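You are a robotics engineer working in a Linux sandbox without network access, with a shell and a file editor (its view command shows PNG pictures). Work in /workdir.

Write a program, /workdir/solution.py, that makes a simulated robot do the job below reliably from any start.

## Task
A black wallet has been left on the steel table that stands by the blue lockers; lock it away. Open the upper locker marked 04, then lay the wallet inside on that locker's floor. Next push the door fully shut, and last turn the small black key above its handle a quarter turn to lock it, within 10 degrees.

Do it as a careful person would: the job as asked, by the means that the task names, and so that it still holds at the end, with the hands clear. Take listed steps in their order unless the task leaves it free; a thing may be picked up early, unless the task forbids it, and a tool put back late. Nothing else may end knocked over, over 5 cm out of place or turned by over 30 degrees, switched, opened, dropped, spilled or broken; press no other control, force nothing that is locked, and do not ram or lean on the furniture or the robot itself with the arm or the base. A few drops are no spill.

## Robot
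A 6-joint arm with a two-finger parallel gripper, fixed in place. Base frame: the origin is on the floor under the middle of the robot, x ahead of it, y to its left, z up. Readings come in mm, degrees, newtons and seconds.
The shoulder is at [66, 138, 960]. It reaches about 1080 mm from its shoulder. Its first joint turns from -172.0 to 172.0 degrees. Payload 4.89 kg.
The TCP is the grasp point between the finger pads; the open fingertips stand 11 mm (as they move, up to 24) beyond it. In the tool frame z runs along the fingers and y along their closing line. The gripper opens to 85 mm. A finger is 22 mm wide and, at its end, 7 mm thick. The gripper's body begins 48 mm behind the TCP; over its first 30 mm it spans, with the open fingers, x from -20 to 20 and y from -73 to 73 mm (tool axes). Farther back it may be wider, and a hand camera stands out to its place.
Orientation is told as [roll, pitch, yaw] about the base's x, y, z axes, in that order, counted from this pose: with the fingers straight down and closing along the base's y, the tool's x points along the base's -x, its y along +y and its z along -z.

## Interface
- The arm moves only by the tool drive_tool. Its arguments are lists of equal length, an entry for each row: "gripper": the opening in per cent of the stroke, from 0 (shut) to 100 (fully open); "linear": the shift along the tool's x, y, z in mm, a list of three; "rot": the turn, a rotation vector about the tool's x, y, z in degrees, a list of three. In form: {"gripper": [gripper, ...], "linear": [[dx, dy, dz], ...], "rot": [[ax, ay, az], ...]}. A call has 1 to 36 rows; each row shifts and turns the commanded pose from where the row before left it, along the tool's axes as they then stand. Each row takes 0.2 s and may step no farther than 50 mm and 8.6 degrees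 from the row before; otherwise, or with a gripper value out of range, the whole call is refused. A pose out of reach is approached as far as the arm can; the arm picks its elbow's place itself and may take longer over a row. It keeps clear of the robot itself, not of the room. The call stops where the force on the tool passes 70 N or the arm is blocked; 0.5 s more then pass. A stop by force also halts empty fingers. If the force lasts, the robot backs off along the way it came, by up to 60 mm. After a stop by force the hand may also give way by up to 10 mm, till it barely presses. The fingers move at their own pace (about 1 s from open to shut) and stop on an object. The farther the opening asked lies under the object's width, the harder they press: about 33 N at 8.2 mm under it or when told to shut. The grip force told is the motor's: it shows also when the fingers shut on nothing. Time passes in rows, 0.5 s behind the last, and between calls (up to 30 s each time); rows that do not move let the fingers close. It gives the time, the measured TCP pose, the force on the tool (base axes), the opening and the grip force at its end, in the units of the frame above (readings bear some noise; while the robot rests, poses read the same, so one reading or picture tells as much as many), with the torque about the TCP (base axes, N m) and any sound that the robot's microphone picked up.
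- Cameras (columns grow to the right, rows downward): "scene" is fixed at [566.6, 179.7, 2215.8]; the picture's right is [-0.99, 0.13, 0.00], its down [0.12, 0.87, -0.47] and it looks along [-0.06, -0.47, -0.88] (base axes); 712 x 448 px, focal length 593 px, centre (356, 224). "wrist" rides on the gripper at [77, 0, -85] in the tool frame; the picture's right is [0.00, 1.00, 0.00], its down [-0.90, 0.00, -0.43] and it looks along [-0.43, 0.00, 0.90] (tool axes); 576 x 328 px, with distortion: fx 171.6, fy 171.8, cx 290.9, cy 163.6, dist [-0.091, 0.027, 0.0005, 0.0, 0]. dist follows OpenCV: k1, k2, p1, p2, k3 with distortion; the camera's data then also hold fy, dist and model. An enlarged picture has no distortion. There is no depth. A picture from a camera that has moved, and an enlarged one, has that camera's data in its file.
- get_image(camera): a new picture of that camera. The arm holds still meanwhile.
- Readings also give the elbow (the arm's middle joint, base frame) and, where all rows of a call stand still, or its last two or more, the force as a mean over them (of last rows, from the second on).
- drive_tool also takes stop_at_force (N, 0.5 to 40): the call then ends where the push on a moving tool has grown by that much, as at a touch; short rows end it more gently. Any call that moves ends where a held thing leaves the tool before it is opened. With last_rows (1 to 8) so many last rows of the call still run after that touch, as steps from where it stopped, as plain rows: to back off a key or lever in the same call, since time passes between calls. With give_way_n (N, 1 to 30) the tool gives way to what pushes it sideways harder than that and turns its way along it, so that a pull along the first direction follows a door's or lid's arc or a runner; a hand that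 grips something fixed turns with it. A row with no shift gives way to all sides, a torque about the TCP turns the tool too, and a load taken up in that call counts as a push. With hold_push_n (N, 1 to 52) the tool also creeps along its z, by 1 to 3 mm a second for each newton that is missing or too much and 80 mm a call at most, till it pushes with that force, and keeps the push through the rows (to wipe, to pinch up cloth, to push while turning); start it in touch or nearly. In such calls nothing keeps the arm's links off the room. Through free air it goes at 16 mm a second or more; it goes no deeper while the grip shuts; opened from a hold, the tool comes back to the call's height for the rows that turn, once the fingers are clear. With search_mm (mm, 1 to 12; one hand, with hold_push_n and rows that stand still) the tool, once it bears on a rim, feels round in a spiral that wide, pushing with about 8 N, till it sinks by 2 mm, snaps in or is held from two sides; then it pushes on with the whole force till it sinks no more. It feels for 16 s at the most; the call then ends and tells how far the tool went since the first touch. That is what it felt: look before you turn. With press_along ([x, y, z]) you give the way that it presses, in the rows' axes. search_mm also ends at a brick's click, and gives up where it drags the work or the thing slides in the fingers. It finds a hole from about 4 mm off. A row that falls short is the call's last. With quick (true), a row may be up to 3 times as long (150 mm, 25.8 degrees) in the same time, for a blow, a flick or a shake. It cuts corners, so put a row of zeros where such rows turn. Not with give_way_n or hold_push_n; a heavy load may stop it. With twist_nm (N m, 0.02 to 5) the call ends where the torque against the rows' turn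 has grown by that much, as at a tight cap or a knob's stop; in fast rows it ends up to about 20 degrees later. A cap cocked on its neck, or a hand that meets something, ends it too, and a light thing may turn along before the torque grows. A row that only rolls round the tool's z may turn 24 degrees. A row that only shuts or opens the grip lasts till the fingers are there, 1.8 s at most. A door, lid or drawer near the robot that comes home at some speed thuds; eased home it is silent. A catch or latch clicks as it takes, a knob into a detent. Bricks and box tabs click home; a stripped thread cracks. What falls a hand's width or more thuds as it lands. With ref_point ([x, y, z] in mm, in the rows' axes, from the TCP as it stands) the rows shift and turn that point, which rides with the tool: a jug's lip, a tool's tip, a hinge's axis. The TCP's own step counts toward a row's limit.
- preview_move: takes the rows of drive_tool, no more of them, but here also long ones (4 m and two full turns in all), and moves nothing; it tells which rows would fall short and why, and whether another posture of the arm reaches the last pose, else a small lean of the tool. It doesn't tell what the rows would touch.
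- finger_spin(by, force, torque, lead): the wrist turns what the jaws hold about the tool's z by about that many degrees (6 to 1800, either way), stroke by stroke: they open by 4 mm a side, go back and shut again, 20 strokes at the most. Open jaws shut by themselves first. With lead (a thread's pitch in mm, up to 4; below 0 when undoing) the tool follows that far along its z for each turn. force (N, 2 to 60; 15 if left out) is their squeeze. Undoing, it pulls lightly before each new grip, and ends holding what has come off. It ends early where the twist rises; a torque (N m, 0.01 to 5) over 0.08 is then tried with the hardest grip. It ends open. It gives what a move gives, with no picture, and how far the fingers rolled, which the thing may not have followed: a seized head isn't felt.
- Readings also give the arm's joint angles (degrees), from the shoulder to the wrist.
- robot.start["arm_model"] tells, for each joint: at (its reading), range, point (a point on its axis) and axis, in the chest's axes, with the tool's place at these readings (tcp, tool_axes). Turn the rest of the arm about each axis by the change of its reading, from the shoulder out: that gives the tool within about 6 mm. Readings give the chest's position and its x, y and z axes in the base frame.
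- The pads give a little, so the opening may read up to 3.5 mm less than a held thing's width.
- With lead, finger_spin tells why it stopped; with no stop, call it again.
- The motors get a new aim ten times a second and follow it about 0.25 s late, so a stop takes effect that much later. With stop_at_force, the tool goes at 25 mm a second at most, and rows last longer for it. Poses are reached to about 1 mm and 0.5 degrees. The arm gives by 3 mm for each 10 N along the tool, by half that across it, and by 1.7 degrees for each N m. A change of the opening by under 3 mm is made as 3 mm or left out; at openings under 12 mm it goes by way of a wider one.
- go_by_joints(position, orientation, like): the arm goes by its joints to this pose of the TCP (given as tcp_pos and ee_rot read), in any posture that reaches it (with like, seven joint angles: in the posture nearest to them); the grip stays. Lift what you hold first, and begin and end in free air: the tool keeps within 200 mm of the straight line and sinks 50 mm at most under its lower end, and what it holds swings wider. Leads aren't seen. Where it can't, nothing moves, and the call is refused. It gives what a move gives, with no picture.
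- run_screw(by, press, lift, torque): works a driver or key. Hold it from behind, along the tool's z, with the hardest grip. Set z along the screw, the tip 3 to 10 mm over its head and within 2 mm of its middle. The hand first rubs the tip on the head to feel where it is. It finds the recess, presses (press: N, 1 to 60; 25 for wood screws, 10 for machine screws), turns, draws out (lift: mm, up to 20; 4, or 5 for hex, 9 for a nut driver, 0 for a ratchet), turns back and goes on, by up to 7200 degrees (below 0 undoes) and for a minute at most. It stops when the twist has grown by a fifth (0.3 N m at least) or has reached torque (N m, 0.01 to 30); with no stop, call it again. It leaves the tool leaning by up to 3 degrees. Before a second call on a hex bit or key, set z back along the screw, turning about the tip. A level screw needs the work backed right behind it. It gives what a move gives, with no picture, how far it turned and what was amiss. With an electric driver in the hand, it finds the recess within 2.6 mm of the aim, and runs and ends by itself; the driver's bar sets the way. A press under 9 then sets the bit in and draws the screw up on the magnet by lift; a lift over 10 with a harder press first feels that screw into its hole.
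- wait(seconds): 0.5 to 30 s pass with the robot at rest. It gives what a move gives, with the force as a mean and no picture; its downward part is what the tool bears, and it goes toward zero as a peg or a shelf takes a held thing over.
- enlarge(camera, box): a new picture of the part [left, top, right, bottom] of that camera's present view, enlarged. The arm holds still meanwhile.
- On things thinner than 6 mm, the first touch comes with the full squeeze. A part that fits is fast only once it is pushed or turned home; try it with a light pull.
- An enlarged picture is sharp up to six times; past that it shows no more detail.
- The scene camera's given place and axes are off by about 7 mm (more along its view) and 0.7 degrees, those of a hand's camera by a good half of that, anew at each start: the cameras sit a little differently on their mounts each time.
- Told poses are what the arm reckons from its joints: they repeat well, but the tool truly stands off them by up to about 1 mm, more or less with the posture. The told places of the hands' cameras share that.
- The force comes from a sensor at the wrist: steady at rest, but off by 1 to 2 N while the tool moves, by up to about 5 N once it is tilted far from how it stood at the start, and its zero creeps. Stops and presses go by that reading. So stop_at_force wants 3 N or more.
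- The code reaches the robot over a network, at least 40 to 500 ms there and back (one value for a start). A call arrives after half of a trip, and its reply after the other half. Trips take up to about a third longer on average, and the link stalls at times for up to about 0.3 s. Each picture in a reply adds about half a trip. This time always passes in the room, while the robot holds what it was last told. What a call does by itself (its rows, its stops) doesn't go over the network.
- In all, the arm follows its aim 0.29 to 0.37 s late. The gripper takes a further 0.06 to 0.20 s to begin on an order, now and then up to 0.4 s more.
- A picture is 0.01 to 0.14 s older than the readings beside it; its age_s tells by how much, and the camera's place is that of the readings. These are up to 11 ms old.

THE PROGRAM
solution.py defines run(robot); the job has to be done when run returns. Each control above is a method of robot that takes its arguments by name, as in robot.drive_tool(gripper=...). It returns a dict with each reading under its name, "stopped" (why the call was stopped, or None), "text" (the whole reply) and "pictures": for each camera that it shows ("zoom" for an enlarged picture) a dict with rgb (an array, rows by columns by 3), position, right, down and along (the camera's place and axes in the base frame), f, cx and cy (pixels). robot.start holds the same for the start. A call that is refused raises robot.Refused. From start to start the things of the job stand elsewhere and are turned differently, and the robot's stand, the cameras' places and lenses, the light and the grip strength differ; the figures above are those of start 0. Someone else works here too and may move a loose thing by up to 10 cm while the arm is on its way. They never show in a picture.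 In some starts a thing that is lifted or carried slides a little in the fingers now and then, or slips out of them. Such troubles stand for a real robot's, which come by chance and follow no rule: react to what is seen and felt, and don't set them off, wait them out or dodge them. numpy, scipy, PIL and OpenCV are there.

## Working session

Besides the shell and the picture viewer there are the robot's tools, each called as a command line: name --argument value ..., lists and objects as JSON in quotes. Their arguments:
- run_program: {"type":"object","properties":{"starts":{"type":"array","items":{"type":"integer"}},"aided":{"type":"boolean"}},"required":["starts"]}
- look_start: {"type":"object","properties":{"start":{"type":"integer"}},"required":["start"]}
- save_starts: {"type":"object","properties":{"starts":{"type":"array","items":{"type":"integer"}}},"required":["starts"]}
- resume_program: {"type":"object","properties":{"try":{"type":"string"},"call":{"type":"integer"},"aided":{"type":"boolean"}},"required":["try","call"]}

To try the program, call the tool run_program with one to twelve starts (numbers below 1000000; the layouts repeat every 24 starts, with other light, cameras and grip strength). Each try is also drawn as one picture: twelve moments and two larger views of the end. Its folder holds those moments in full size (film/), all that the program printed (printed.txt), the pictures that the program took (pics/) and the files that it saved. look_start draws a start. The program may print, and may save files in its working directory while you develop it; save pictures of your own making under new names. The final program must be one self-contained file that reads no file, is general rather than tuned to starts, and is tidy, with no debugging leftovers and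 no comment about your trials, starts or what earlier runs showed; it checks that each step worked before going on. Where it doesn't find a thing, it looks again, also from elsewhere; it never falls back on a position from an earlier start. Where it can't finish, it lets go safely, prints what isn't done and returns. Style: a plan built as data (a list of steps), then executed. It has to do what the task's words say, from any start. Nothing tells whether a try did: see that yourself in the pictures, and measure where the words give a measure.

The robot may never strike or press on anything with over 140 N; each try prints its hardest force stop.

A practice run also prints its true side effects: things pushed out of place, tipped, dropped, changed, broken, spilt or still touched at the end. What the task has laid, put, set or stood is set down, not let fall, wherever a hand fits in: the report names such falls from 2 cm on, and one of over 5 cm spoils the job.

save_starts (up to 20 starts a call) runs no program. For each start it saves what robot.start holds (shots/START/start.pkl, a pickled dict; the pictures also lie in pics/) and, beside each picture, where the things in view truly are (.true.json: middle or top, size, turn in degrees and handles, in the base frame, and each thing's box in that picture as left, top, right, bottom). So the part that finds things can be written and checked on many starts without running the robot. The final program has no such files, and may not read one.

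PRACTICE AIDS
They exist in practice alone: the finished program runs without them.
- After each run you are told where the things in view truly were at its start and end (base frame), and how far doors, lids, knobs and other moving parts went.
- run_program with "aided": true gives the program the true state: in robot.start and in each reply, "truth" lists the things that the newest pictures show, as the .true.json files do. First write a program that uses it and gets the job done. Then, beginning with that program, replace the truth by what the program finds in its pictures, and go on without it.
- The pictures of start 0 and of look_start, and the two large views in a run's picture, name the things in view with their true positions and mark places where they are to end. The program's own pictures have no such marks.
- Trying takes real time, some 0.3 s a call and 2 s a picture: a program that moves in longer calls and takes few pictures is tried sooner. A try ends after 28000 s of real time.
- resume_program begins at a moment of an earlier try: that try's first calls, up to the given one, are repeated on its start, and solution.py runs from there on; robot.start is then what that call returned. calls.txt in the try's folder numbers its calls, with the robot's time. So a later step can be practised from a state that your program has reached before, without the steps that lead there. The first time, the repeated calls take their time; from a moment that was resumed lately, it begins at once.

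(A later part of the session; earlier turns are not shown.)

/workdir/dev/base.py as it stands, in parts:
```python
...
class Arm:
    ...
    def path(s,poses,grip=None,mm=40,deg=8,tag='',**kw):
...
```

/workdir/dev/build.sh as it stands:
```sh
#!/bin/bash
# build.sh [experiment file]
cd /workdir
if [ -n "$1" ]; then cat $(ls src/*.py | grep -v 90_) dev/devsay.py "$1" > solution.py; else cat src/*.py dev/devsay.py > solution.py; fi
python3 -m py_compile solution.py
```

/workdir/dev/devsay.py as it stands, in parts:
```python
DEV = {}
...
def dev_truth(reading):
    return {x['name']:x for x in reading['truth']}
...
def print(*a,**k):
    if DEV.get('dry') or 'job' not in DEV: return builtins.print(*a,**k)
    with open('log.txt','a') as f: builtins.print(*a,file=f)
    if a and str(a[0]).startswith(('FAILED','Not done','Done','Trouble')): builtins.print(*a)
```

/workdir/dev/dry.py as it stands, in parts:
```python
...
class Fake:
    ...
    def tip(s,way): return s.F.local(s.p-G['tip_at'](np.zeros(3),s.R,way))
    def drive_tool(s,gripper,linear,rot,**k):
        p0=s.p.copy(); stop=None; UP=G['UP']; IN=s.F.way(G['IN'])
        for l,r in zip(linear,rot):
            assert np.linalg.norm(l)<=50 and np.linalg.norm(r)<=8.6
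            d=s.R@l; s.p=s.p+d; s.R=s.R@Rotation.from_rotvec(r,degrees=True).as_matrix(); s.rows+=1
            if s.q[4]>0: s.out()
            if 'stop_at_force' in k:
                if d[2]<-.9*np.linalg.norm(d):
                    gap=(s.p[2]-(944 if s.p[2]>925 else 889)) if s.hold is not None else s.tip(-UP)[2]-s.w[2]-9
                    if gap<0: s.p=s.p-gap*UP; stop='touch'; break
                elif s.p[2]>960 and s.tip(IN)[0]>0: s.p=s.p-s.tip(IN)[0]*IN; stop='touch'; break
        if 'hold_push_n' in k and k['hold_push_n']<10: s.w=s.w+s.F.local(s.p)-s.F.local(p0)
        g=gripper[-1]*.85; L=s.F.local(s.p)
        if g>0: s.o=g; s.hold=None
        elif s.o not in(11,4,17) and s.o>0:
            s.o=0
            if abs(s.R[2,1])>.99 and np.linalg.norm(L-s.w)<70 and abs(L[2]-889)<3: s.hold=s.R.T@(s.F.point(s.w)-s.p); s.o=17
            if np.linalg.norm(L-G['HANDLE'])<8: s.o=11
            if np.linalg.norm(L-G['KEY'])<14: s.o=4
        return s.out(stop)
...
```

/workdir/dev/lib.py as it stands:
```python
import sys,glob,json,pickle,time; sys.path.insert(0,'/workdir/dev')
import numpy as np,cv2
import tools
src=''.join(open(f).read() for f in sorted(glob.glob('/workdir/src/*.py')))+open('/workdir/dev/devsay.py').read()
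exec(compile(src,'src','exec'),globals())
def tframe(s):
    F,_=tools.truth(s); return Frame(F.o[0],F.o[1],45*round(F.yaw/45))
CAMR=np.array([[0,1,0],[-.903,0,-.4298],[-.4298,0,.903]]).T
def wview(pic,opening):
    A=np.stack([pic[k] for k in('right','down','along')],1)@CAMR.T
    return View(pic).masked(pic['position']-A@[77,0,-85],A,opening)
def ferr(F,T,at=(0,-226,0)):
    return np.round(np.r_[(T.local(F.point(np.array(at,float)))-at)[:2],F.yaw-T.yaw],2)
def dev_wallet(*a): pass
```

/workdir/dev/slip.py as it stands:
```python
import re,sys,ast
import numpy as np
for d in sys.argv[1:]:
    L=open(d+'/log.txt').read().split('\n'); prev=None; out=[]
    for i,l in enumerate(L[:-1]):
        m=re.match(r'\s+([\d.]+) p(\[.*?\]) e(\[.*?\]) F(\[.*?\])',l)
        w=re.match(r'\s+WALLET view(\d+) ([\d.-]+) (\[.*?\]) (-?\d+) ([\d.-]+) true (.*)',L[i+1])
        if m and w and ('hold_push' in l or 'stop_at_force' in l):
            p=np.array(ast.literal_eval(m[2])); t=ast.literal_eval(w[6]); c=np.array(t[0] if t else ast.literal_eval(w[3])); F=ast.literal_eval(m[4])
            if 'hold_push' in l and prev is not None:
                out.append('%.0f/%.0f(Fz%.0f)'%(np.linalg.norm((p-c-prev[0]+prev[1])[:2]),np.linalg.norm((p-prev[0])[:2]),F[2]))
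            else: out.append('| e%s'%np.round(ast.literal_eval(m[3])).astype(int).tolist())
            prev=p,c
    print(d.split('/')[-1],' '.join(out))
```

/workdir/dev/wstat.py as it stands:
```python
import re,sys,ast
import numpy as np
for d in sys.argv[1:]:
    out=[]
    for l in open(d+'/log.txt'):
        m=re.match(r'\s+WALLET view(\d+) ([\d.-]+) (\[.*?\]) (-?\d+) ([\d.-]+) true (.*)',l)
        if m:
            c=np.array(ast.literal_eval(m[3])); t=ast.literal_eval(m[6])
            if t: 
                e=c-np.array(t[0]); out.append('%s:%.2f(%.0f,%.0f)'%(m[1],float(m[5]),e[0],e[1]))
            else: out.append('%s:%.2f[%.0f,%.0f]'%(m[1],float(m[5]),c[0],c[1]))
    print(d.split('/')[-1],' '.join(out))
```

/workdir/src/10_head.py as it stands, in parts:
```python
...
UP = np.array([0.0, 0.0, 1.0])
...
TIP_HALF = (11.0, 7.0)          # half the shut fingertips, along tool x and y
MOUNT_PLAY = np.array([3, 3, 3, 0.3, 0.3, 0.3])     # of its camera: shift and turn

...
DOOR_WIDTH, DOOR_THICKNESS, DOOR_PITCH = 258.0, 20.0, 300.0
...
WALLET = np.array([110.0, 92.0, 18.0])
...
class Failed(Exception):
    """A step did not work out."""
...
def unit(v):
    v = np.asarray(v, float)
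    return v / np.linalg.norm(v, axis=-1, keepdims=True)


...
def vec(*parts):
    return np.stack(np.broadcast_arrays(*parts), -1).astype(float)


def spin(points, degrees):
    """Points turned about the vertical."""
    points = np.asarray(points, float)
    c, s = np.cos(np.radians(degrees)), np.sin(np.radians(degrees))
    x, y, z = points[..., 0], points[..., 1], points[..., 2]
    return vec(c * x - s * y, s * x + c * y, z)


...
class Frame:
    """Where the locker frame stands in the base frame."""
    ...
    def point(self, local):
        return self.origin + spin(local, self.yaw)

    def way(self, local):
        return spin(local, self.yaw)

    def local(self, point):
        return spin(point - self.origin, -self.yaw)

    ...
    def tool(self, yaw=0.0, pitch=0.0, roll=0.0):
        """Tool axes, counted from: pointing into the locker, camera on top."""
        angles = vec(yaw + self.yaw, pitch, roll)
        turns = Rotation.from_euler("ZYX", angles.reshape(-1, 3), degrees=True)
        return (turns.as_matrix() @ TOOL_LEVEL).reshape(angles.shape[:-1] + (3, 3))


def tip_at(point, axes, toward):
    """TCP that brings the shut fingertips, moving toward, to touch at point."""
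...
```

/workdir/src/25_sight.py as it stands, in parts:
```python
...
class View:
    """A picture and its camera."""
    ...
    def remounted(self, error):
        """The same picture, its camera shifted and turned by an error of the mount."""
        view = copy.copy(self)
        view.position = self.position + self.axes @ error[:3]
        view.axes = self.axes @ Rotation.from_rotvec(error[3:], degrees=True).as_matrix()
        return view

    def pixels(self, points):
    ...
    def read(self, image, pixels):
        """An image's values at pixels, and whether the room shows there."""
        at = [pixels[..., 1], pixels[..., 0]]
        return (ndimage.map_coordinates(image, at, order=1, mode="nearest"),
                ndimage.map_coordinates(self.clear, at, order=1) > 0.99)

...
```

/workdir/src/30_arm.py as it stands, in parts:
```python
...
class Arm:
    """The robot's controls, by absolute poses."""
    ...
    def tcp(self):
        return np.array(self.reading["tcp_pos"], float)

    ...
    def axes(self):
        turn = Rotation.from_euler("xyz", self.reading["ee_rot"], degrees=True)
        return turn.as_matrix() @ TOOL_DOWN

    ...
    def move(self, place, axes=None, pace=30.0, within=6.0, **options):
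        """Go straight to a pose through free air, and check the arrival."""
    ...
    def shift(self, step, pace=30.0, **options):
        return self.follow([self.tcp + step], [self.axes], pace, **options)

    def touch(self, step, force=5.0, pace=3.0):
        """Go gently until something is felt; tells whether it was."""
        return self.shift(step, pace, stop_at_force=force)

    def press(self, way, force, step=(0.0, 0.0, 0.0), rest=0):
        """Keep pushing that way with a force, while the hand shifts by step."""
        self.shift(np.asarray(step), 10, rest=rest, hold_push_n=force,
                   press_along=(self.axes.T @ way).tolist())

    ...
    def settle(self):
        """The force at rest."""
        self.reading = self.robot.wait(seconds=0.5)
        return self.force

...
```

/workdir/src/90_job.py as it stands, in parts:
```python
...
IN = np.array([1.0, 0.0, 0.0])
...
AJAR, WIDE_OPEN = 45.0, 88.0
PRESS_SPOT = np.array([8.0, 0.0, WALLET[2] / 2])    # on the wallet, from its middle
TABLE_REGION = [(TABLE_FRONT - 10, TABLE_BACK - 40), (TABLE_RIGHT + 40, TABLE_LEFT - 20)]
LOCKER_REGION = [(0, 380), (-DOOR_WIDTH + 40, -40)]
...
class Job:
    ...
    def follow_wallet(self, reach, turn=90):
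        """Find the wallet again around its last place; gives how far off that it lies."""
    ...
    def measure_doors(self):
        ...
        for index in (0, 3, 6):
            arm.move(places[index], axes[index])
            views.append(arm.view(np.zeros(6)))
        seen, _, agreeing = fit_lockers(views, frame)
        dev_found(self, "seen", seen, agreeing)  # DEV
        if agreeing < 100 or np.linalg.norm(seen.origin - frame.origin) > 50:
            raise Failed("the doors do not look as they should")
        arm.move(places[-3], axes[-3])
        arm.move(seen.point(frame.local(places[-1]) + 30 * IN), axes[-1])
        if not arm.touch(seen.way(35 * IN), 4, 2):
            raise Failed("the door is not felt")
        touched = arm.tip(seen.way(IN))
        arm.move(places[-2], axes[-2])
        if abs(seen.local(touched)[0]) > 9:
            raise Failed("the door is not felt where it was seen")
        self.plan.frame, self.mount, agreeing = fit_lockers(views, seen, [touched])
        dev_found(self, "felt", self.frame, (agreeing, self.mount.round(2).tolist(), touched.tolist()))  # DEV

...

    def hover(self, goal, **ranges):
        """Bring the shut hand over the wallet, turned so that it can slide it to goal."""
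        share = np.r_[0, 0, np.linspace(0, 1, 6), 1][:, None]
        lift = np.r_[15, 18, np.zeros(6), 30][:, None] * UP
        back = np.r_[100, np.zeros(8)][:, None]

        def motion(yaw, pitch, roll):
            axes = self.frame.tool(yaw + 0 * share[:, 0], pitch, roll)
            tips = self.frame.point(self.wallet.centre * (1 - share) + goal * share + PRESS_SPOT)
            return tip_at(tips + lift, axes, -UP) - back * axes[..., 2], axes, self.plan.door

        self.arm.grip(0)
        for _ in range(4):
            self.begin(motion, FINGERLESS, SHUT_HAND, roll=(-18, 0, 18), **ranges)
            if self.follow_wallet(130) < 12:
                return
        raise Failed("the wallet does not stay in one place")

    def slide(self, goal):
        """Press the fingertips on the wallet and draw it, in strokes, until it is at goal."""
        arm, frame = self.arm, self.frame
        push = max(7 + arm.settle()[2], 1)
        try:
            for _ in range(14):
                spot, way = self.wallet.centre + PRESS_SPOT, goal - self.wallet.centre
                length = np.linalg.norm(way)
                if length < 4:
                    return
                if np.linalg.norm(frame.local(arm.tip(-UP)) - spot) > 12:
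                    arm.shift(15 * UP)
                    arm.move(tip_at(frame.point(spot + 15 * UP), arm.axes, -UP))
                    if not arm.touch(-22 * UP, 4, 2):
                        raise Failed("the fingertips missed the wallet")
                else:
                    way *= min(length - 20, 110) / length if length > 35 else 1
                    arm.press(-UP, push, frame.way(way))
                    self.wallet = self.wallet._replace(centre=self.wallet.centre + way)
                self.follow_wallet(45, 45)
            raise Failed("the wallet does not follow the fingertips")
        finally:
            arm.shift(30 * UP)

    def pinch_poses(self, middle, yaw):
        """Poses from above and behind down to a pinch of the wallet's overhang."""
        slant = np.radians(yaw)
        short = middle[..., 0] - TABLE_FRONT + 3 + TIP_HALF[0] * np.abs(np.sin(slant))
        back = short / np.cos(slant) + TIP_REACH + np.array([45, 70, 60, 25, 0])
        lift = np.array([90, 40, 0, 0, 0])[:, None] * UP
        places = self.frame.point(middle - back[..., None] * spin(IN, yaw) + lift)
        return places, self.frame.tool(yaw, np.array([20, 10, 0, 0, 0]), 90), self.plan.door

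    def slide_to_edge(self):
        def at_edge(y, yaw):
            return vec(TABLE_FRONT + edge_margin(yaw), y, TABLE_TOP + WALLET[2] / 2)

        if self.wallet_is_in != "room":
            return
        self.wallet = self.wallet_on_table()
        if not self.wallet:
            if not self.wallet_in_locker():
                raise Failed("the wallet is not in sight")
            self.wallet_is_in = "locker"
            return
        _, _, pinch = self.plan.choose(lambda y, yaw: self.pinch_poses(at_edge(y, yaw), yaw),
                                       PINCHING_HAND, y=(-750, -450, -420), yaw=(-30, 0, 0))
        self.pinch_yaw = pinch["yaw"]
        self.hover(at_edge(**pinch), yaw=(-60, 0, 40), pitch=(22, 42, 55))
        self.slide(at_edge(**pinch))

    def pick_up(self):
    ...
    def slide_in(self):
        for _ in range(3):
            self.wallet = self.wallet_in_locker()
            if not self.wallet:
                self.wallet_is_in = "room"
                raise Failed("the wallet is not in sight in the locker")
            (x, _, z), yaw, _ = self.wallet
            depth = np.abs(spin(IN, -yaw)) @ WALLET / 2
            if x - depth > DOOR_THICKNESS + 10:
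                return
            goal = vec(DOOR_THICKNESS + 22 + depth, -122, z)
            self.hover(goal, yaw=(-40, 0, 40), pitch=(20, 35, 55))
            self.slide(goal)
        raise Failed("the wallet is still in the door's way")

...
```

```bash
cd /workdir; for s in 106 110; do grep -E "FRAME|stop_at_force" runs/015_start$s/log.txt | cut -c1-130; done; echo; for d in runs/015_*; do echo -n "$d "; grep -E "FRAME (seen|felt)" $d/log.txt | head -2| sed -E 's/.*FRAME (....) .* err (\[[^]]*\]) \(?([0-9]+),? ?(\[[^]]*\])?.*/\1 \2 \3 \4/' | tr '\n' ' '; echo; done; python3 dev/wstat.py runs/015_start108; python3 dev/slip.py runs/015_*
```

```text
   FRAME rough [742.37, -214.51, -46.0] err [-7.56, 5.59, -1.0] 0.9670461570286906
   FRAME seen [748.47, -229.78, -44.98] err [11.55, -0.93, 0.02] 575
  36.2 p[-23.8, -111.4, 1160.0] e[-1.0, 0.2, -0.1] F[-4.2, -2.4, 1.5] T[0.44, -0.25, 0.03] o0.0/26 q[-33, 5, 103, 18, -103, 0] {'s
   FRAME seen [748.62, -229.98, -45.03] err [11.62, -0.96, -0.03] 578
  66.1 p[-23.6, -111.0, 1159.2] e[-1.0, 0.0, 0.1] F[-4.4, -2.5, 1.5] T[0.46, -0.23, 0.04] o0.0/26 q[-33, 5, 103, 18, -103, 0] {'st
   FRAME seen [748.44, -229.75, -44.93] err [11.72, -0.93, 0.07] 571
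  96.0 p[-24.1, -110.9, 1159.8] e[-1.1, 0.0, 0.0] F[-4.3, -2.5, 1.5] T[0.45, -0.24, 0.02] o0.0/27 q[-33, 5, 103, 18, -104, 0] {'st
   FRAME seen [748.53, -229.76, -45.0] err [11.53, -0.87, 0.0] 579
  125.8 p[-24.0, -110.9, 1159.9] e[-0.9, 0.0, -0.1] F[-4.2, -2.5, 1.8] T[0.44, -0.3, 0.02] o0.0/26 q[-33, 5, 103, 18, -103, 0] {'s
   FRAME rough [708.61, -254.03, -45.3] err [-0.73, 3.25, -0.3] 0.9789018943073826
   FRAME seen [713.43, -264.26, -44.89] err [11.52, -0.58, 0.11] 551
  34.7 p[-24.0, -111.3, 1159.9] e[-0.3, -0.1, -0.3] F[0.4, -1.8, 1.2] T[0.3, -0.12, -0.12] o0.0/25 q[-40, 2, 107, 19, -95, 0] {'st
   FRAME seen [713.39, -264.28, -44.93] err [11.36, -0.63, 0.07] 550
  62.6 p[-23.9, -111.0, 1159.4] e[-0.3, -0.2, -0.1] F[-0.1, -2.1, 1.2] T[0.36, -0.15, -0.13] o0.0/25 q[-40, 2, 107, 19, -95, 0] {'
   FRAME seen [713.68, -264.2, -44.95] err [11.42, -0.37, 0.05] 553
  90.3 p[-24.0, -110.1, 1160.4] e[-0.3, -0.3, -0.1] F[-0.2, -1.9, 1.0] T[0.33, -0.11, -0.11] o0.0/25 q[-40, 2, 107, 19, -95, 0] {'
   FRAME seen [713.57, -264.15, -44.91] err [11.46, -0.41, 0.09] 553
  118.0 p[-24.0, -111.3, 1159.1] e[-0.6, -0.1, -0.2] F[-0.6, -2.1, 1.2] T[0.34, -0.11, -0.1] o0.0/24 q[-40, 2, 107, 19, -96, 0] {'

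runs/015_start100 seen [-0.72, -0.07, 0.09] 489  felt [0.14, -0.07, 0.09] 489 [1.77, 1.34, 1.62, 0.02, 0.13, -0.29] 
runs/015_start104 seen [-3.01, -0.33, -0.01] 525  felt [0.16, -0.52, -0.01] 525 [-3.69, 2.63, 4.61, 0.05, -0.11, 0.02] 
runs/015_start106 seen [11.55, -0.93, 0.02] 575  seen [11.62, -0.96, -0.03] 578  
runs/015_start107 seen [1.89, -1.08, 0.02] 508  felt [0.29, -1.07, 0.02] 508 [-1.1, 0.91, -1.4, -0.18, 0.19, -0.23] 
runs/015_start108 seen [-0.73, -0.89, 0.11] 516  felt [0.43, -0.89, 0.11] 516 [1.19, 1.77, 2.14, -0.2, -0.15, 0.08] 
runs/015_start109 seen [0.62, -0.97, 0.09] 520  felt [0.15, -0.96, 0.09] 520 [-1.97, 2.34, 0.6, 0.1, -0.13, -0.19] 
runs/015_start110 seen [11.52, -0.58, 0.11] 551  seen [11.36, -0.63, 0.07] 550  
runs/015_start111 seen [3.32, 0.26, 0.07] 530  felt [0.38, 0.25, 0.06] 530 [-2.87, 2.04, -2.25, -0.27, 0.39, 0.07] 
runs/015_start112 seen [4.84, 0.33, -0.02] 526  felt [0.21, 0.35, -0.02] 526 [1.76, 0.99, -4.61, 0.46, -0.17, 0.06] 
runs/015_start113 seen [3.29, 1.48, 0.27] 487  felt [0.85, 1.49, 0.27] 488 [0.87, 3.26, -1.13, 0.02, -0.08, 0.06] 
runs/015_start117 seen [0.36, 0.49, 0.12] 498  felt [0.42, 0.49, 0.12] 498 [1.28, 3.68, 1.72, -0.18, -0.11, 0.38] 
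runs/015_start97 seen [5.75, -0.16, 0.13] 500  felt [0.15, -0.18, 0.12] 500 [3.57, -2.87, -7.43, -0.02, -0.43, -0.02] 
015_start108 7:0.69(-0,0) 8:0.71(-0,0) 9:0.67(1,2) 10:0.37(-55,71) 11:0.71(0,-0) 12:0.73(-1,1) 13:0.68(0,3) 14:0.72(1,2) 15:0.73(1,2) 16:0.70(5,-1) 17:0.70(3,-0) 18:0.71(3,0) 19:0.80(3,-1) 23:0.74(-0,2) 24:0.78(1,1) 25:0.66(1,4) 26:0.65(0,3) 27:0.62(1,3) 28:0.74(1,1)
015_start100 | e[0, 42, 0] 22/109(Fz6) | e[0, 42, 0] 6/109(Fz6) 1/38(Fz7) 1/20(Fz7) | e[11, 22, -2] 1/71(Fz7) 0/22(Fz7)
015_start104 | e[-15, 38, -2] 1/110(Fz7) 3/109(Fz6) 0/43(Fz5) 0/20(Fz6) | e[1, 35, 0] 1/66(Fz8) 0/21(Fz8)
015_start106 
015_start107 | e[0, 42, 0] 3/108(Fz8) 22/110(Fz6) | e[0, 42, 0] 2/100(Fz6) 1/23(Fz6) | e[11, 23, -2] 1/72(Fz5) 1/22(Fz6)
015_start108 | e[-8, 35, -1] 101/110(Fz2) | e[-5, 37, -1] 11/109(Fz8) 1/110(Fz8) | e[-5, 37, -1] 1/30(Fz8) 0/21(Fz9) | e[13, 21, -5] 1/73(Fz9) 1/22(Fz9)
015_start109 | e[0, 42, 0] 5/110(Fz11) 1/95(Fz9) 1/21(Fz9) | e[7, 25, 0] 1/69(Fz12) 1/21(Fz12)
015_start110 
015_start111 | e[-4, 44, 0] 4/109(Fz5) 1/95(Fz7) 0/22(Fz4) | e[12, 23, 0] 1/71(Fz6) 1/17(Fz4)
015_start112 | e[0, 42, 0] 1/110(Fz8) 1/33(Fz6) 0/22(Fz8) | e[8, 26, 0] 1/68(Fz8) 0/24(Fz8)
015_start113 | e[-1, 42, 0] 12/109(Fz8) | e[-1, 42, 0] 9/109(Fz6) 2/46(Fz7) 2/20(Fz8) | e[-1, 42, 0] 0/7(Fz3) | e[5, 28, -2] 3/72(Fz9) 0/23(Fz7)
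015_start117 | e[23, 25, 8] 6/110(Fz11) 1/109(Fz9) 1/82(Fz10) 1/19(Fz10) | e[15, 22, 0] 1/66(Fz9) 0/24(Fz11)
015_start97 | e[-42, 22, -18] 9/109(Fz6) 56/110(Fz7) | e[-42, 22, -18] 73/90(Fz0) | e[-42, 22, -18] 1/71(Fz6) 1/20(Fz6) | e[6, 26, 0] 1/69(Fz6) 0/21(Fz7)
```

```bash
cd /workdir; for s in 108 97 100; do echo == $s; sed -n '/## slide the wallet over/,/## pick up/p' runs/015_start$s/log.txt | grep -E -A1 "hold_push|stop_at_force" | grep -v '^--' | sed -E 's/ T\[.*hold_push_n.: np.float64\(([0-9.]{3}).*\]\}/ push \1/; s/ T\[.*stop_at.*/ touch/' | cut -c1-170 | head -14; done
```

```text
== 108
  109.8 p[89.7, -624.9, 920.9] e[-8.0, 35.0, -0.9] F[-2.9, -1.9, 3.1] touch
   WALLET view9 0.59 [95.0, -623.0, 889.0] 33 0.67 true ([93.8, -625.3, 889.0], 33, 0)
  114.9 p[19.3, -540.2, 914.6] e[-8.0, 35.0, -1.0] F[-2.4, -1.8, 1.5] push 9.0 
   WALLET view10 0.27 [34.7, -545.4, 889.0] 36 0.37 true ([89.8, -616.3, 889.0], 35, 0)
  140.5 p[85.7, -616.8, 921.3] e[-4.7, 37.3, -0.8] F[-2.7, -1.9, 2.1] touch
   WALLET view13 0.62 [91.0, -613.5, 889.0] 36 0.68 true ([90.8, -616.3, 889.0], 35, 0)
  145.8 p[14.7, -534.1, 921.2] e[-4.7, 37.0, -1.0] F[-0.7, -3.9, 7.8] push 8.7 
   WALLET view14 0.63 [27.8, -539.7, 889.0] 36 0.72 true ([27.0, -542.2, 889.0], 35, 0)
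  150.9 p[-56.9, -450.6, 920.9] e[-4.8, 37.0, -1.0] F[-1.6, -3.0, 7.5] push 8.7 
   WALLET view15 0.65 [-42.8, -456.7, 889.0] 36 0.73 true ([-43.9, -459.0, 889.0], 36, 0)
  157.9 p[-47.0, -457.8, 921.4] e[-4.7, 37.3, -0.8] F[-2.6, -1.2, 3.4] touch
   WALLET view16 0.62 [-40.3, -458.7, 889.0] 36 0.70 true ([-44.9, -458.0, 889.0], 36, 0)
  161.6 p[-66.8, -434.9, 921.0] e[-4.9, 37.0, -1.1] F[-1.2, -3.8, 7.6] push 8.7 
   WALLET view17 0.62 [-60.5, -436.2, 889.0] 36 0.70 true ([-63.8, -436.0, 889.0], 36, 0)
== 97
  122.5 p[165.2, -648.8, 918.7] e[-41.6, 22.2, -18.2] F[2.5, -0.4, 1.2] touch
   WALLET view9 0.61 [173.5, -658.0, 889.0] 12 0.73 true ([169.9, -656.2, 889.0], 12, 0)
  127.8 p[62.6, -686.9, 918.2] e[-41.5, 21.7, -18.1] F[5.0, 0.7, 6.5] push 6.9 
   WALLET view10 0.64 [80.3, -695.1, 889.0] 9 0.74 true ([75.8, -694.0, 889.0], 8, 0)
  133.1 p[-41.7, -723.1, 918.3] e[-41.4, 21.8, -18.0] F[3.6, 2.6, 6.6] push 6.9 
   WALLET view11 0.64 [21.0, -701.6, 889.0] 0 0.75 true ([19.8, -701.9, 889.0], 180, 0)
  140.4 p[15.5, -692.9, 918.8] e[-41.6, 22.0, -18.2] F[2.4, -0.1, 1.5] touch
   WALLET view12 0.57 [23.5, -703.1, 889.0] 0 0.69 true ([19.8, -701.9, 889.0], 180, 0)
  145.1 p[-66.2, -731.4, 916.4] e[-41.5, 21.9, -18.1] F[2.5, -0.1, 0.2] push 6.9 
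   WALLET view13 0.46 [-0.1, -707.0, 889.0] 0 0.57 true ([2.8, -706.8, 889.0], 180, 0)
  152.4 p[-5.6, -697.7, 918.5] e[-41.5, 21.9, -18.1] F[2.5, -0.1, 1.4] touch
   WALLET view14 0.59 [6.9, -709.5, 889.0] 3 0.68 true ([2.8, -706.8, 889.0], 180, 0)
  156.8 p[-69.5, -729.2, 918.3] e[-41.4, 21.6, -18.1] F[4.5, 1.5, 5.5] push 6.9 
   WALLET view15 0.62 [-57.7, -740.7, 889.0] 0 0.74 true ([-61.2, -737.7, 889.0], 180, 0)
== 100
  103.3 p[122.0, -574.7, 921.9] e[0.1, 41.8, -0.1] F[-0.6, 1.8, 0.5] touch
   WALLET view9 0.58 [125.5, -576.5, 889.0] 3 0.66 true ([123.1, -573.6, 889.0], 3, 0)
  108.3 p[35.5, -507.6, 921.4] e[0.0, 41.6, -0.2] F[1.8, -0.6, 6.4] push 7.0 
   WALLET view10 0.72 [60.7, -508.3, 889.0] 30 0.80 true ([58.1, -508.4, 889.0], 30, 0)
  115.0 p[58.1, -508.3, 921.9] e[0.1, 41.8, -0.1] F[0.5, 1.1, 1.4] touch
   WALLET view11 0.63 [61.2, -509.8, 889.0] 30 0.73 true ([58.1, -508.4, 889.0], 30, 0)
  119.8 p[-32.7, -447.9, 921.5] e[-0.0, 41.5, -0.3] F[3.0, -0.0, 5.8] push 7.0 
   WALLET view12 0.67 [-24.7, -452.1, 889.0] 36 0.77 true ([-28.1, -451.7, 889.0], 36, 0)
  123.2 p[-64.2, -427.1, 921.6] e[-0.0, 41.5, -0.3] F[2.3, -0.9, 7.3] push 7.0 
   WALLET view13 0.67 [-56.1, -430.1, 889.0] 33 0.77 true ([-59.1, -430.5, 889.0], 35, 0)
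  126.2 p[-81.3, -416.3, 921.5] e[-0.1, 41.5, -0.3] F[2.3, -0.8, 7.0] push 7.0 
   WALLET view14 0.67 [-72.2, -421.0, 889.0] 30 0.78 true ([-76.1, -420.5, 889.0], 33, 0)
```

```bash
cd /workdir; awk '$0 ~ /1(0[4-9]|1[0-6])\.[0-9]/' runs/015_start108/calls.txt | cut -c1-120 | head -12; grep "FRAME felt" runs/015_start108/log.txt | cut -c1-60;  for d in runs/015_*; do echo -n "$d "; grep -E "CHECK" $d/log.txt | head -3 | awk '{printf "%s %s%s%s  ", $3,$5,$6,$7} END {print ""}'; done
```

```text
45 104.1 s wait
46 105.2 s drive_tool
47 106.8 s drive_tool
48 109.8 s drive_tool
49 111.0 s wait
50 111.2 s get_image
51 114.9 s drive_tool
52 116.1 s wait
53 116.3 s get_image
   FRAME felt [679.98, 367.11, 0.11] err [0.43, -0.89, 0.11]
runs/015_start100 o16.7 [0.2,-0.2,45.7]  o16.7 [0.6,0.5,45.3]  o16.7 [0.6,-0.1,45.5]  
runs/015_start104 o17.2 [-3.6,0.4,49.3]  o17.2 [-3.7,0.4,49.1]  o17.2 [-4.0,-0.1,49.5]  
runs/015_start106 
runs/015_start107 o17.2 [0.7,-0.2,45.4]  o17.2 [0.7,-0.0,45.8]  o17.2 [1.3,-0.2,46.2]  
runs/015_start108 o17.1 [1.2,0.4,45.1]  o17.1 [1.3,0.4,44.5]  o17.1 [1.2,0.4,45.0]  
runs/015_start109 o17.2 [-0.3,-0.3,44.7]  o17.2 [-0.8,0.0,44.4]  o17.2 [-0.1,-0.3,43.8]  
runs/015_start110 
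runs/015_start111 o17.2 [5.7,-0.7,48.6]  o17.2 [5.8,-0.5,47.7]  o17.2 [5.2,-0.5,48.5]  
runs/015_start112 o17.3 [1.9,0.4,43.5]  o17.3 [1.5,0.3,44.3]  o17.3 [2.4,-0.4,43.8]  
runs/015_start113 o17.2 [4.8,0.4,44.7]  o17.2 [4.5,-0.2,45.0]  o17.2 [5.2,0.2,44.9]  
runs/015_start117 o17.2 [1.1,-0.7,45.9]  o17.2 [0.9,0.1,46.2]  o17.2 [0.7,-0.4,45.5]  
runs/015_start97 o17.3 [0.2,0.3,47.3]  o17.3 [0.6,1.1,47.7]  o17.3 [0.4,0.6,46.8]  
```

```bash
cd /workdir; cat > dev/exp4.py <<'EOF'
def run(robot):
    arm=Arm(robot); F=Frame(679.98,367.11,0.11); DEV['frame']=F
    import builtins
    def W():
        r=robot.get_image(camera='wrist'); t=dev_truth(r)['wallet']; return F.local(np.array(t['centre'],float)),t['yaw']
    globals()['dev_say']=lambda *a:None
    w,_=W(); home=w.copy(); first=True; sign=1
    d=unit([-70,85,0])
    for pitch,push,pre,pace in [(35,7,0,10),(35,7,0,10),(35,7,0,10),(35,7,0,10),(35,7,4,10),(35,7,4,10),(35,7,4,10),(35,7,4,10),(35,14,4,10),(35,14,4,10),(35,14,4,10),(35,14,4,10),(35,7,4,4),(35,7,4,4),(22,7,4,10),(22,7,4,10),(22,14,4,10),(22,14,4,10),(45,7,4,10),(45,7,4,10),(45,14,4,10),(45,14,4,10)]:
        if not first:
            arm.shift(15*UP); R=F.tool(-8,pitch,-1); arm.move(tip_at(F.point(w+[8,0,24]),R,-UP),R)
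            zero=arm.settle(); arm.touch(-22*UP,4,2)
        else: zero=np.array([-2.6,-1.8,2.0])
        first=False
        f0=arm.force-zero; z0=arm.tcp[2]
        if pre: arm.press(-UP,push+zero[2],rest=pre)
        f1=arm.force-zero; p0=arm.tcp; w0,y0=W()
        sign=1 if (w0-home)@d<25 else -1
        arm.shift(F.way(sign*60*d),pace,hold_push_n=float(push+zero[2]),press_along=(arm.axes.T@-UP).tolist())
        f2=arm.force-zero; w,y1=W(); m=F.local(arm.tcp)-F.local(p0)
        builtins.print(pitch,push,pre,pace,sign,'f',np.round([f0[2],f1[2],f2[2],np.hypot(*f2[:2])],1),'dz %.1f %.1f'%(p0[2]-z0,m[2]),'slip',np.round((m-(w-w0))[:2]),'turn',y1-y0,'o',arm.opening)
EOF
bash dev/build.sh dev/exp4.py
```

```text
(no output)
```

resume_program --try "015_start108" --call 50 --aided true

```text
start 108: the program ran to its end; ended at 339 s after 169 calls; force stops 0; side effects: wallet is still touched; picture: runs/016_start108/film.png
truly, at the start (base frame, mm): top right locker door middle [688.0, 239.0, 1357.0], turned to 0.0 degrees (shut 0.0, open 105.0); wallet middle [775.0, -258.0, 889.0], turned -147.0 degrees; top right locker key middle [684.0, 142.0, 1437.0], turned to 0.0 degrees (shut 90.0, open 0.0); top left locker key middle [684.0, 442.0, 1437.0], turned to 0.0 degrees (shut 90.0, open 0.0)
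truly, at the end (base frame, mm): top right locker door middle [552.0, 352.0, 1357.0], turned to 86.4 degrees (shut 0.0, open 105.0); wallet middle [783.0, -216.0, 889.0], turned -155.0 degrees; top right locker key middle [455.0, 350.0, 1437.0], turned to 0.0 degrees (shut 90.0, open 0.0); spotting table spray button middle [710.0, -600.0, 886.0], slid to -0.0 (shut 0.0, open 4.0)
truly, parts that move: top right locker door turns from 0 (shut) to 105 (open) degrees: 0 at the start, 0 to 86.4 on the way, 86.4 at the end; top right locker key turns from 90 (shut) to 0 (open) degrees: 0 at the start, 0 to 0 on the way, 0 at the end; top left locker key turns from 90 (shut) to 0 (open) degrees: 0 at the start, 0 to 0 on the way, 0 at the end; top left locker door turns from 0 (shut) to 105 (open) degrees: 0 at the start, 0 to 0 on the way, 0 at the end; spotting table spray button slides from 0 (shut) to 4 (open) mm: -0 at the start, -0 to -0 on the way, -0 at the end
35 7 0 10 1 f [0.5 0.5 7.4 3.7] dz 0.0 -0.3 slip [-33.  36.] turn 2.0 o 0.0
35 7 0 10 1 f [1.6 1.6 0.3 0.9] dz 0.0 -2.2 slip [-38.  46.] turn -2.0 o 0.0
35 7 0 10 1 f [1.6 1.6 5.1 1.4] dz 0.0 -1.5 slip [-34.  40.] turn 0.0 o 0.0
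35 7 0 10 1 f [0.3 0.3 0.4 0.4] dz 0.0 -6.5 slip [-38.  46.] turn 0.0 o 0.0
35 7 4 10 1 f [ 0.6  6.5 10.   2.5] dz -0.4 -0.1 slip [-32.  33.] turn 2.0 o 0.0
35 7 4 10 1 f [1.6 6.1 6.8 3.5] dz -0.2 -0.3 slip [-1.  1.] turn -9.0 o 0.0
35 7 4 10 -1 f [1.7 5.7 9.3 3.5] dz -0.3 -0.1 slip [-1. -2.] turn -4.0 o 0.0
35 7 4 10 1 f [1.1 7.3 7.2 3. ] dz -0.4 0.2 slip [-1.  2.] turn 2.0 o 0.0
35 14 4 10 -1 f [ 1.5 14.5 15.5  5.6] dz -0.7 -0.2 slip [-1. -0.] turn 0.0 o 0.0
35 14 4 10 1 f [ 1.7 14.9 11.9  4.4] dz -0.5 0.0 slip [-0. -0.] turn -3.0 o 0.0
35 14 4 10 -1 f [ 1.3 14.2 15.3  5.1] dz -0.6 0.0 slip [-0.  0.] turn 4.0 o 0.0
35 14 4 10 1 f [ 1.4 12.7 12.6  4.9] dz -0.8 -0.1 slip [-0.  0.] turn -6.0 o 0.0
35 7 4 4 -1 f [1.6 6.8 6.5 2.2] dz -0.4 0.5 slip [-0. -4.] turn -3.0 o 0.0
35 7 4 4 1 f [1.8 5.8 5.  2.8] dz -0.3 0.0 slip [-36.  27.] turn 7.0 o 0.0
22 7 4 10 -1 f [1.9 5.8 6.4 2.4] dz -0.3 0.1 slip [-2. -5.] turn 6.0 o 0.0
22 7 4 10 1 f [1.3 6.6 7.7 2.3] dz -0.4 -0.3 slip [-3.  6.] turn -5.0 o 0.0
22 14 4 10 -1 f [ 1.2 14.7 11.8  2.6] dz -1.0 0.4 slip [-1. -3.] turn -4.0 o 0.0
22 14 4 10 1 f [ 1.7 13.8 12.6  2.8] dz -0.8 0.0 slip [-2.  3.] turn -2.0 o 0.0
45 7 4 10 -1 f [1.5 6.1 7.  2.3] dz -0.3 0.1 slip [ 2. -5.] turn 4.0 o 0.0
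45 7 4 10 1 f [1.4 6.8 7.4 2.2] dz -0.3 -0.2 slip [-3.  3.] turn 1.0 o 0.0
45 14 4 10 -1 f [ 1.7 13.4 15.3  2.9] dz -0.6 -0.1 slip [-2. -2.] turn 5.0 o 0.0
45 14 4 10 1 f [ 1.6 13.  12.9  4.4] dz -0.8 0.1 slip [-3.  4.] turn -3.0 o 0.0
```

```bash
cd /workdir; cat > dev/exp4.py <<'EOF'
def run(robot):
    arm=Arm(robot); F=Frame(679.98,367.11,0.11); DEV['frame']=F
    import builtins
    def W():
        r=robot.get_image(camera='wrist'); t=dev_truth(r)['wallet']; return F.local(np.array(t['centre'],float)),t['yaw']
    globals()['dev_say']=lambda *a:None
    w,_=W(); home=w.copy()
    d=unit([-70,85,0])
    def stroke(push,way,pitch=35,pace=10):
        w0,y0=W()
        arm.shift(15*UP); R=F.tool(-8,pitch,-1); arm.move(tip_at(F.point(w0+[8,0,24]),R,-UP),R)
        zero=arm.settle(); arm.touch(-22*UP,4,2)
        arm.press(-UP,push+zero[2],rest=4); p0=arm.tcp
        arm.shift(F.way(way),pace,hold_push_n=float(push+zero[2]),press_along=(arm.axes.T@-UP).tolist())
        f2=arm.force-zero; w,y1=W(); m=F.local(arm.tcp)-F.local(p0)
        return w,'%.0f(%.1f/%.1f t%.0f)'%(np.linalg.norm((m-(w-w0))[:2]),np.hypot(*f2[:2]),f2[2],y1-y0)
    for push in (14,7,20,14):
        out=[]
        for k in range(5):
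            w,a=stroke(push,70*d)
            w,b=stroke(14,(home-w)*[1,1,0]+1e-3)
            out.append(a+' <'+b.split('(')[0])
        builtins.print(push,'  '.join(out))
    arm.shift(30*UP)
EOF
bash dev/build.sh dev/exp4.py
```

```text
(no output)
```

resume_program --try "015_start108" --call 50 --aided true

```text
start 108: the program ran to its end; ended at 542 s after 322 calls; force stops 0; side effects: none; picture: runs/017_start108/film.png
truly, at the start (base frame, mm): top right locker door middle [688.0, 239.0, 1357.0], turned to 0.0 degrees (shut 0.0, open 105.0); wallet middle [775.0, -258.0, 889.0], turned -147.0 degrees; top right locker key middle [684.0, 142.0, 1437.0], turned to 0.0 degrees (shut 90.0, open 0.0); top left locker key middle [684.0, 442.0, 1437.0], turned to 0.0 degrees (shut 90.0, open 0.0)
truly, at the end (base frame, mm): top right locker door middle [552.0, 352.0, 1357.0], turned to 86.4 degrees (shut 0.0, open 105.0); wallet middle [775.0, -256.0, 889.0], turned -174.0 degrees; top right locker key middle [455.0, 350.0, 1437.0], turned to 0.0 degrees (shut 90.0, open 0.0); spotting table spray button middle [710.0, -600.0, 886.0], slid to -0.0 (shut 0.0, open 4.0)
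truly, parts that move: top right locker door turns from 0 (shut) to 105 (open) degrees: 0 at the start, 0 to 86.4 on the way, 86.4 at the end; top right locker key turns from 90 (shut) to 0 (open) degrees: 0 at the start, 0 to 0 on the way, 0 at the end; top left locker key turns from 90 (shut) to 0 (open) degrees: 0 at the start, 0 to 0 on the way, 0 at the end; spotting table spray button slides from 0 (shut) to 4 (open) mm: -0 at the start, -0 to -0 on the way, -0 at the end
14 1(2.7/14.8 t-1) <0  15(4.8/13.0 t324) <1  34(7.4/12.2 t-2) <0  34(7.1/12.1 t-1) <0  27(6.8/11.3 t-1) <1
7 37(4.5/7.4 t-1) <1  2(3.0/7.6 t357) <1  15(2.5/8.5 t-5) <0  36(4.6/7.8 t-1) <0  28(3.7/8.4 t359) <2
20 22(11.6/18.5 t350) <1  2(3.5/18.5 t0) <1  29(9.4/17.6 t-4) <0  2(4.4/18.4 t-1) <1  24(11.7/19.6 t352) <1
14 1(3.8/14.0 t-2) <0  30(3.1/12.0 t358) <1  1(3.5/15.4 t356) <1  24(8.2/13.3 t0) <0  31(8.2/13.6 t-5) <1
```

```bash
cd /workdir; cat > /tmp/t.py <<'EOF'
import sys; sys.path.insert(0,'/workdir/dev')
from lib import *
ims=[]
for run,n,W in (('013_start0',7,[(89.8,-616.3,35),(68,-595,20)]),('015_start100',7,[(19.8,-702,0),(2.8,-707,0)])):
    d=pickle.load(open(f'/workdir/runs/{run}/view{n:02d}.pkl','rb')); v=View(d['pic']).remounted(d['mount']); F=Frame(*d['frame'])
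    xs=np.arange(330,-130,-0.8); ys=np.arange(-380,-880,-0.8)
    px=v.pixels(F.point(vec(xs[:,None],ys,880))).astype(np.float32)
    im=cv2.remap(v.rgb.astype(np.uint8),px[...,0],px[...,1],cv2.INTER_CUBIC)[...,::-1].copy()
    P=lambda x,y:(int((-380-y)/0.8),int((330-x)/0.8))
    for x in range(-100,301,100): cv2.putText(im,str(x),P(x,-382),0,.4,(0,255,255),1); cv2.line(im,P(x,-380),P(x,-395),(0,255,255),1)
    for y in range(-400,-851,-100): cv2.putText(im,str(y),P(-125,y),0,.4,(0,255,255),1); cv2.line(im,P(-130,y),P(-110,y),(0,255,255),1)
    for x,y,a in W:
        c=spin(np.array([[55,46,0],[-55,46,0],[-55,-46,0],[55,-46,0]]),a)+[x,y,0]
        cv2.polylines(im,[np.int32([P(p[0],p[1]) for p in c])],True,(0,0,255),1)
    ims.append(im)
cv2.imwrite('/tmp/o.png',np.hstack(ims))
EOF
python3 /tmp/t.py
```

```text
(no output)
```

View /tmp/o.png

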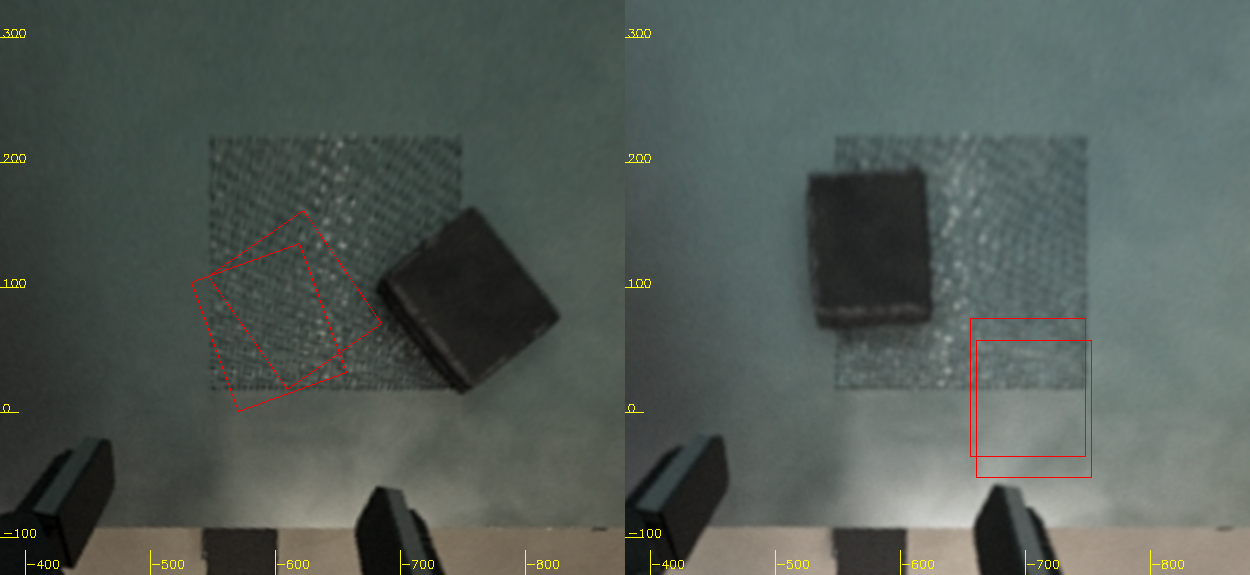

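```bash
cd /workdir; cat > dev/exp4.py <<'EOF'
def run(robot):
    arm=Arm(robot); F=Frame(679.98,367.11,0.11); DEV['frame']=F
    import builtins
    def W():
        r=robot.get_image(camera='wrist'); t=dev_truth(r)['wallet']; return F.local(np.array(t['centre'],float)),t['yaw']
    globals()['dev_say']=lambda *a:None
    w,_=W(); home=np.array([112,-642,889.])
    d=unit([-70,85,0])
    def stroke(push,way,behind=0,pace=10):
        w0,y0=W()
        arm.shift(15*UP); R=F.tool(-8,35,-1); arm.move(tip_at(F.point(w0-behind*d+[0,0,24]),R,-UP),R)
        zero=arm.settle(); arm.touch(-22*UP,4,2)
        arm.press(-UP,push+zero[2],rest=3); p0=arm.tcp
        arm.shift(F.way(way),pace,hold_push_n=float(push+zero[2]),press_along=(arm.axes.T@-UP).tolist())
        f2=arm.force-zero; w,y1=W(); m=F.local(arm.tcp)-F.local(p0)
        return w,'%.0f(t%.0f)'%(np.linalg.norm((m-(w-w0))[:2]),(y1-y0+180)%360-180)
    w,b=stroke(10,(home-w)*[1,1,0]+1e-3)
    for push,behind,pace in ((10,35,10),(10,0,30),(10,35,30),(5,25,10)):
        out=[]
        for k in range(6):
            w,a=stroke(push,100*d,behind,pace)
            w,b=stroke(10,(home-w)*[1,1,0]+1e-3)
            out.append(a+' <'+b.split('(')[0])
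        builtins.print(push,behind,pace,'  '.join(out))
    arm.shift(30*UP)
EOF
bash dev/build.sh dev/exp4.py
```

```text
(no output)
```

resume_program --try "015_start108" --call 50 --aided true

```text
start 108: the program ran to its end; ended at 651 s after 394 calls; force stops 0; side effects: none; picture: runs/018_start108/film.png
truly, at the start (base frame, mm): top right locker door middle [688.0, 239.0, 1357.0], turned to 0.0 degrees (shut 0.0, open 105.0); wallet middle [775.0, -258.0, 889.0], turned -147.0 degrees; top right locker key middle [684.0, 142.0, 1437.0], turned to 0.0 degrees (shut 90.0, open 0.0); top left locker key middle [684.0, 442.0, 1437.0], turned to 0.0 degrees (shut 90.0, open 0.0)
truly, at the end (base frame, mm): top right locker door middle [552.0, 352.0, 1357.0], turned to 86.4 degrees (shut 0.0, open 105.0); wallet middle [793.0, -274.0, 889.0], turned -178.0 degrees; top right locker key middle [455.0, 350.0, 1437.0], turned to 0.0 degrees (shut 90.0, open 0.0); spotting table spray button middle [710.0, -600.0, 886.0], slid to -0.0 (shut 0.0, open 4.0)
truly, parts that move: top right locker door turns from 0 (shut) to 105 (open) degrees: 0 at the start, 0 to 86.4 on the way, 86.4 at the end; top right locker key turns from 90 (shut) to 0 (open) degrees: 0 at the start, 0 to 0 on the way, 0 at the end; top left locker key turns from 90 (shut) to 0 (open) degrees: 0 at the start, 0 to 0 on the way, 0 at the end; spotting table spray button slides from 0 (shut) to 4 (open) mm: -0 at the start, -0 to -0 on the way, -0 at the end
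10 35 10 22(t-1) <1  7(t-6) <2  7(t-3) <1  32(t1) <1  8(t-7) <1  37(t-1) <0
10 0 30 3(t-4) <2  5(t4) <1  4(t-1) <2  38(t-2) <0  37(t-5) <0  6(t-1) <1
10 35 30 3(t-3) <1  3(t0) <1  5(t-1) <2  2(t-2) <2  4(t-2) <0  4(t-4) <2
5 25 10 3(t-2) <1  40(t7) <1  6(t-2) <1  44(t4) <0  35(t3) <0  38(t-1) <1
```

```bash
cd /workdir; python3 - <<'EOF'
p='src/90_job.py'; s=open(p).read()
def rep(a,b,n=1):
    global s
    assert s.count(a)==n,(a,s.count(a)); s=s.replace(a,b)
rep('''PRESS_SPOT = np.array([8.0, 0.0, WALLET[2] / 2])    # on the wallet, from its middle
''','')
rep("def hover(self, goal, **ranges):","def hover(self, goal, spot, **ranges):")
rep("goal * share + PRESS_SPOT)","goal * share + spot)")
a=s.index('    def slide(self, goal'); b=s.index('    def pinch_poses')
s=s[:a]+'''    def slide(self, goal, spot):
        """Press the fingertips on a spot of the wallet and draw it to goal, in strokes.

        Where the wallet lags, the fingertips are set down anew."""
        arm, frame = self.arm, self.frame
        push = 10 + arm.settle()[2]
        try:
            for _ in range(24):
                centre = self.wallet.centre
                way, length = goal - centre, np.linalg.norm(goal - centre)
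                if length < 4:
                    return
                if np.linalg.norm(frame.local(arm.tip(-UP)) - centre - spot) > 14:
                    arm.shift(15 * UP)
                    arm.move(tip_at(frame.point(centre + spot + 15 * UP), arm.axes, -UP))
                    if not arm.touch(-22 * UP, 4, 2):
                        raise Failed("the fingertips missed the wallet")
                    arm.press(-UP, push, rest=3)
                else:
                    way *= min(length - 20, 70) / length if length > 35 else 1
                    arm.press(-UP, push, frame.way(way))
                    self.wallet = self.wallet._replace(centre=centre + 0.6 * way)
                self.follow_wallet(55, 45)
            raise Failed("the wallet does not follow the fingertips")
        finally:
            arm.shift(30 * UP)

'''+s[b:]
rep('''        self.hover(at_edge(**pinch), yaw=(-60, 0, 40), pitch=(22, 42, 55))
        self.slide(at_edge(**pinch))
''','''        goal = at_edge(**pinch)
        x, y, _ = 30 * unit(self.wallet.centre - goal + IN)
        spot = vec(max(x, 8), y, WALLET[2] / 2)     # near its rear, so that its front does not snag
        self.hover(goal, spot, yaw=(-60, 0, 40), pitch=(22, 42, 55))
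        self.slide(goal, spot)
''')
rep('''            goal = vec(DOOR_THICKNESS + 22 + depth, -122, z)
            self.hover(goal, yaw=(-40, 0, 40), pitch=(20, 35, 55))
            self.slide(goal)
''','''            goal, spot = vec(DOOR_THICKNESS + 22 + depth, -122, z), vec(6, 0, WALLET[2] / 2)
            self.hover(goal, spot, yaw=(-40, 0, 40), pitch=(20, 35, 55))
            self.slide(goal, spot)
''')
rep('''        arm.move(seen.point(frame.local(places[-1]) + 30 * IN), axes[-1])
        if not arm.touch(seen.way(35 * IN), 4, 2):''','''        arm.move(seen.point(frame.local(places[-1]) + 15 * IN), axes[-1])
        if not arm.touch(seen.way(65 * IN), 4, 2):''')
rep("if abs(seen.local(touched)[0]) > 9:","if abs(seen.local(touched)[0]) > 25:")
open(p,'w').write(s)
p='src/30_arm.py'; s=open(p).read()
rep("self.shift(np.asarray(step), 10, rest=rest","self.shift(np.asarray(step), 30, rest=rest")
open(p,'w').write(s)
p='src/10_head.py'; s=open(p).read()
rep("MOUNT_PLAY = np.array([3, 3, 3, 0.3, 0.3, 0.3])","MOUNT_PLAY = np.array([3, 3, 5, 0.3, 0.3, 0.3])")
open(p,'w').write(s)
EOF
sed -i "s/k\['hold_push_n'\]<10/k['hold_push_n']<14/" dev/dry.py; bash dev/build.sh; (timeout 560 python3 dev/dry.py q 2 0 1 2 3 4 5 6 > /tmp/a.txt 2>&1 &  timeout 560 python3 dev/dry.py q 2 7 9 12 16 17 20 21 > /tmp/b.txt 2>&1; wait); cat /tmp/a.txt /tmp/b.txt | cut -c1-150
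```

```text
===== 0 12s 624 rows [  95. -739.] []
===== 1 29s 678 rows [ 200. -651.] []
===== 2 13s 588 rows [ 192. -586.] []
===== 3 19s 585 rows [  22. -635.] []
===== 4 13s 584 rows [  50. -617.] []
===== 5 12s 572 rows [  -7. -655.] []
===== 6 33s 693 rows [ 227. -581.] []
===== 7 13s 593 rows [ 201. -595.] []
===== 9 11s 593 rows [  88. -606.] []
===== 12 12s 601 rows [  47. -675.] []
===== 16 12s 579 rows [  30. -498.] []
===== 17 15s 610 rows [ 129. -503.] []
===== 20 13s 584 rows [ 189. -559.] []
===== 21 11s 592 rows [ 101. -610.] []
```

```bash
cd /workdir; cat > dev/moved.py <<'EOF'
import sys,glob,pickle,json,re,numpy as np
for d in sys.argv[1:]:
    s=int(d.split('start')[-1]); w=[t for t in json.load(open(f'/workdir/shots/{s%24}/pics/000_scene.true.json'))['things'] if t['name']=='wallet'][0]
    out=[]
    for n in (7,8,9):
        try: T=pickle.load(open(f'{d}/view{n:02d}.pkl','rb'))['truth']; out.append('%.0f'%np.linalg.norm(np.array(T['wallet']['centre'])-w['centre']))
        except Exception as e: out.append('-')
    print(s,':'.join(out),end='  ')
EOF
python3 dev/moved.py runs/013_* runs/014_* runs/015_*; ls runs/015_start100 | head -20 | tr '\n' ' '
```

```text
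0 0:0:0  2 0:0:0  7 0:0:0  1 0:0:0  20 0:0:0  3 0:0:0  5 0:0:0  6 0:0:0  9 0:0:0  100 0:0:0  104 0:0:0  106 0:0:0  107 0:0:0  108 0:0:0  109 0:0:1  110 0:0:0  111 0:0:0  112 0:0:0  113 0:0:0  117 0:0:0  97 0:0:0  calls.txt film film.png log.txt pics printed.txt solution.py view01.pkl view02.pkl view03.pkl view04.pkl view05.pkl view06.pkl view07.pkl view08.pkl view09.pkl view10.pkl view11.pkl view12.pkl view13.pkl 
```

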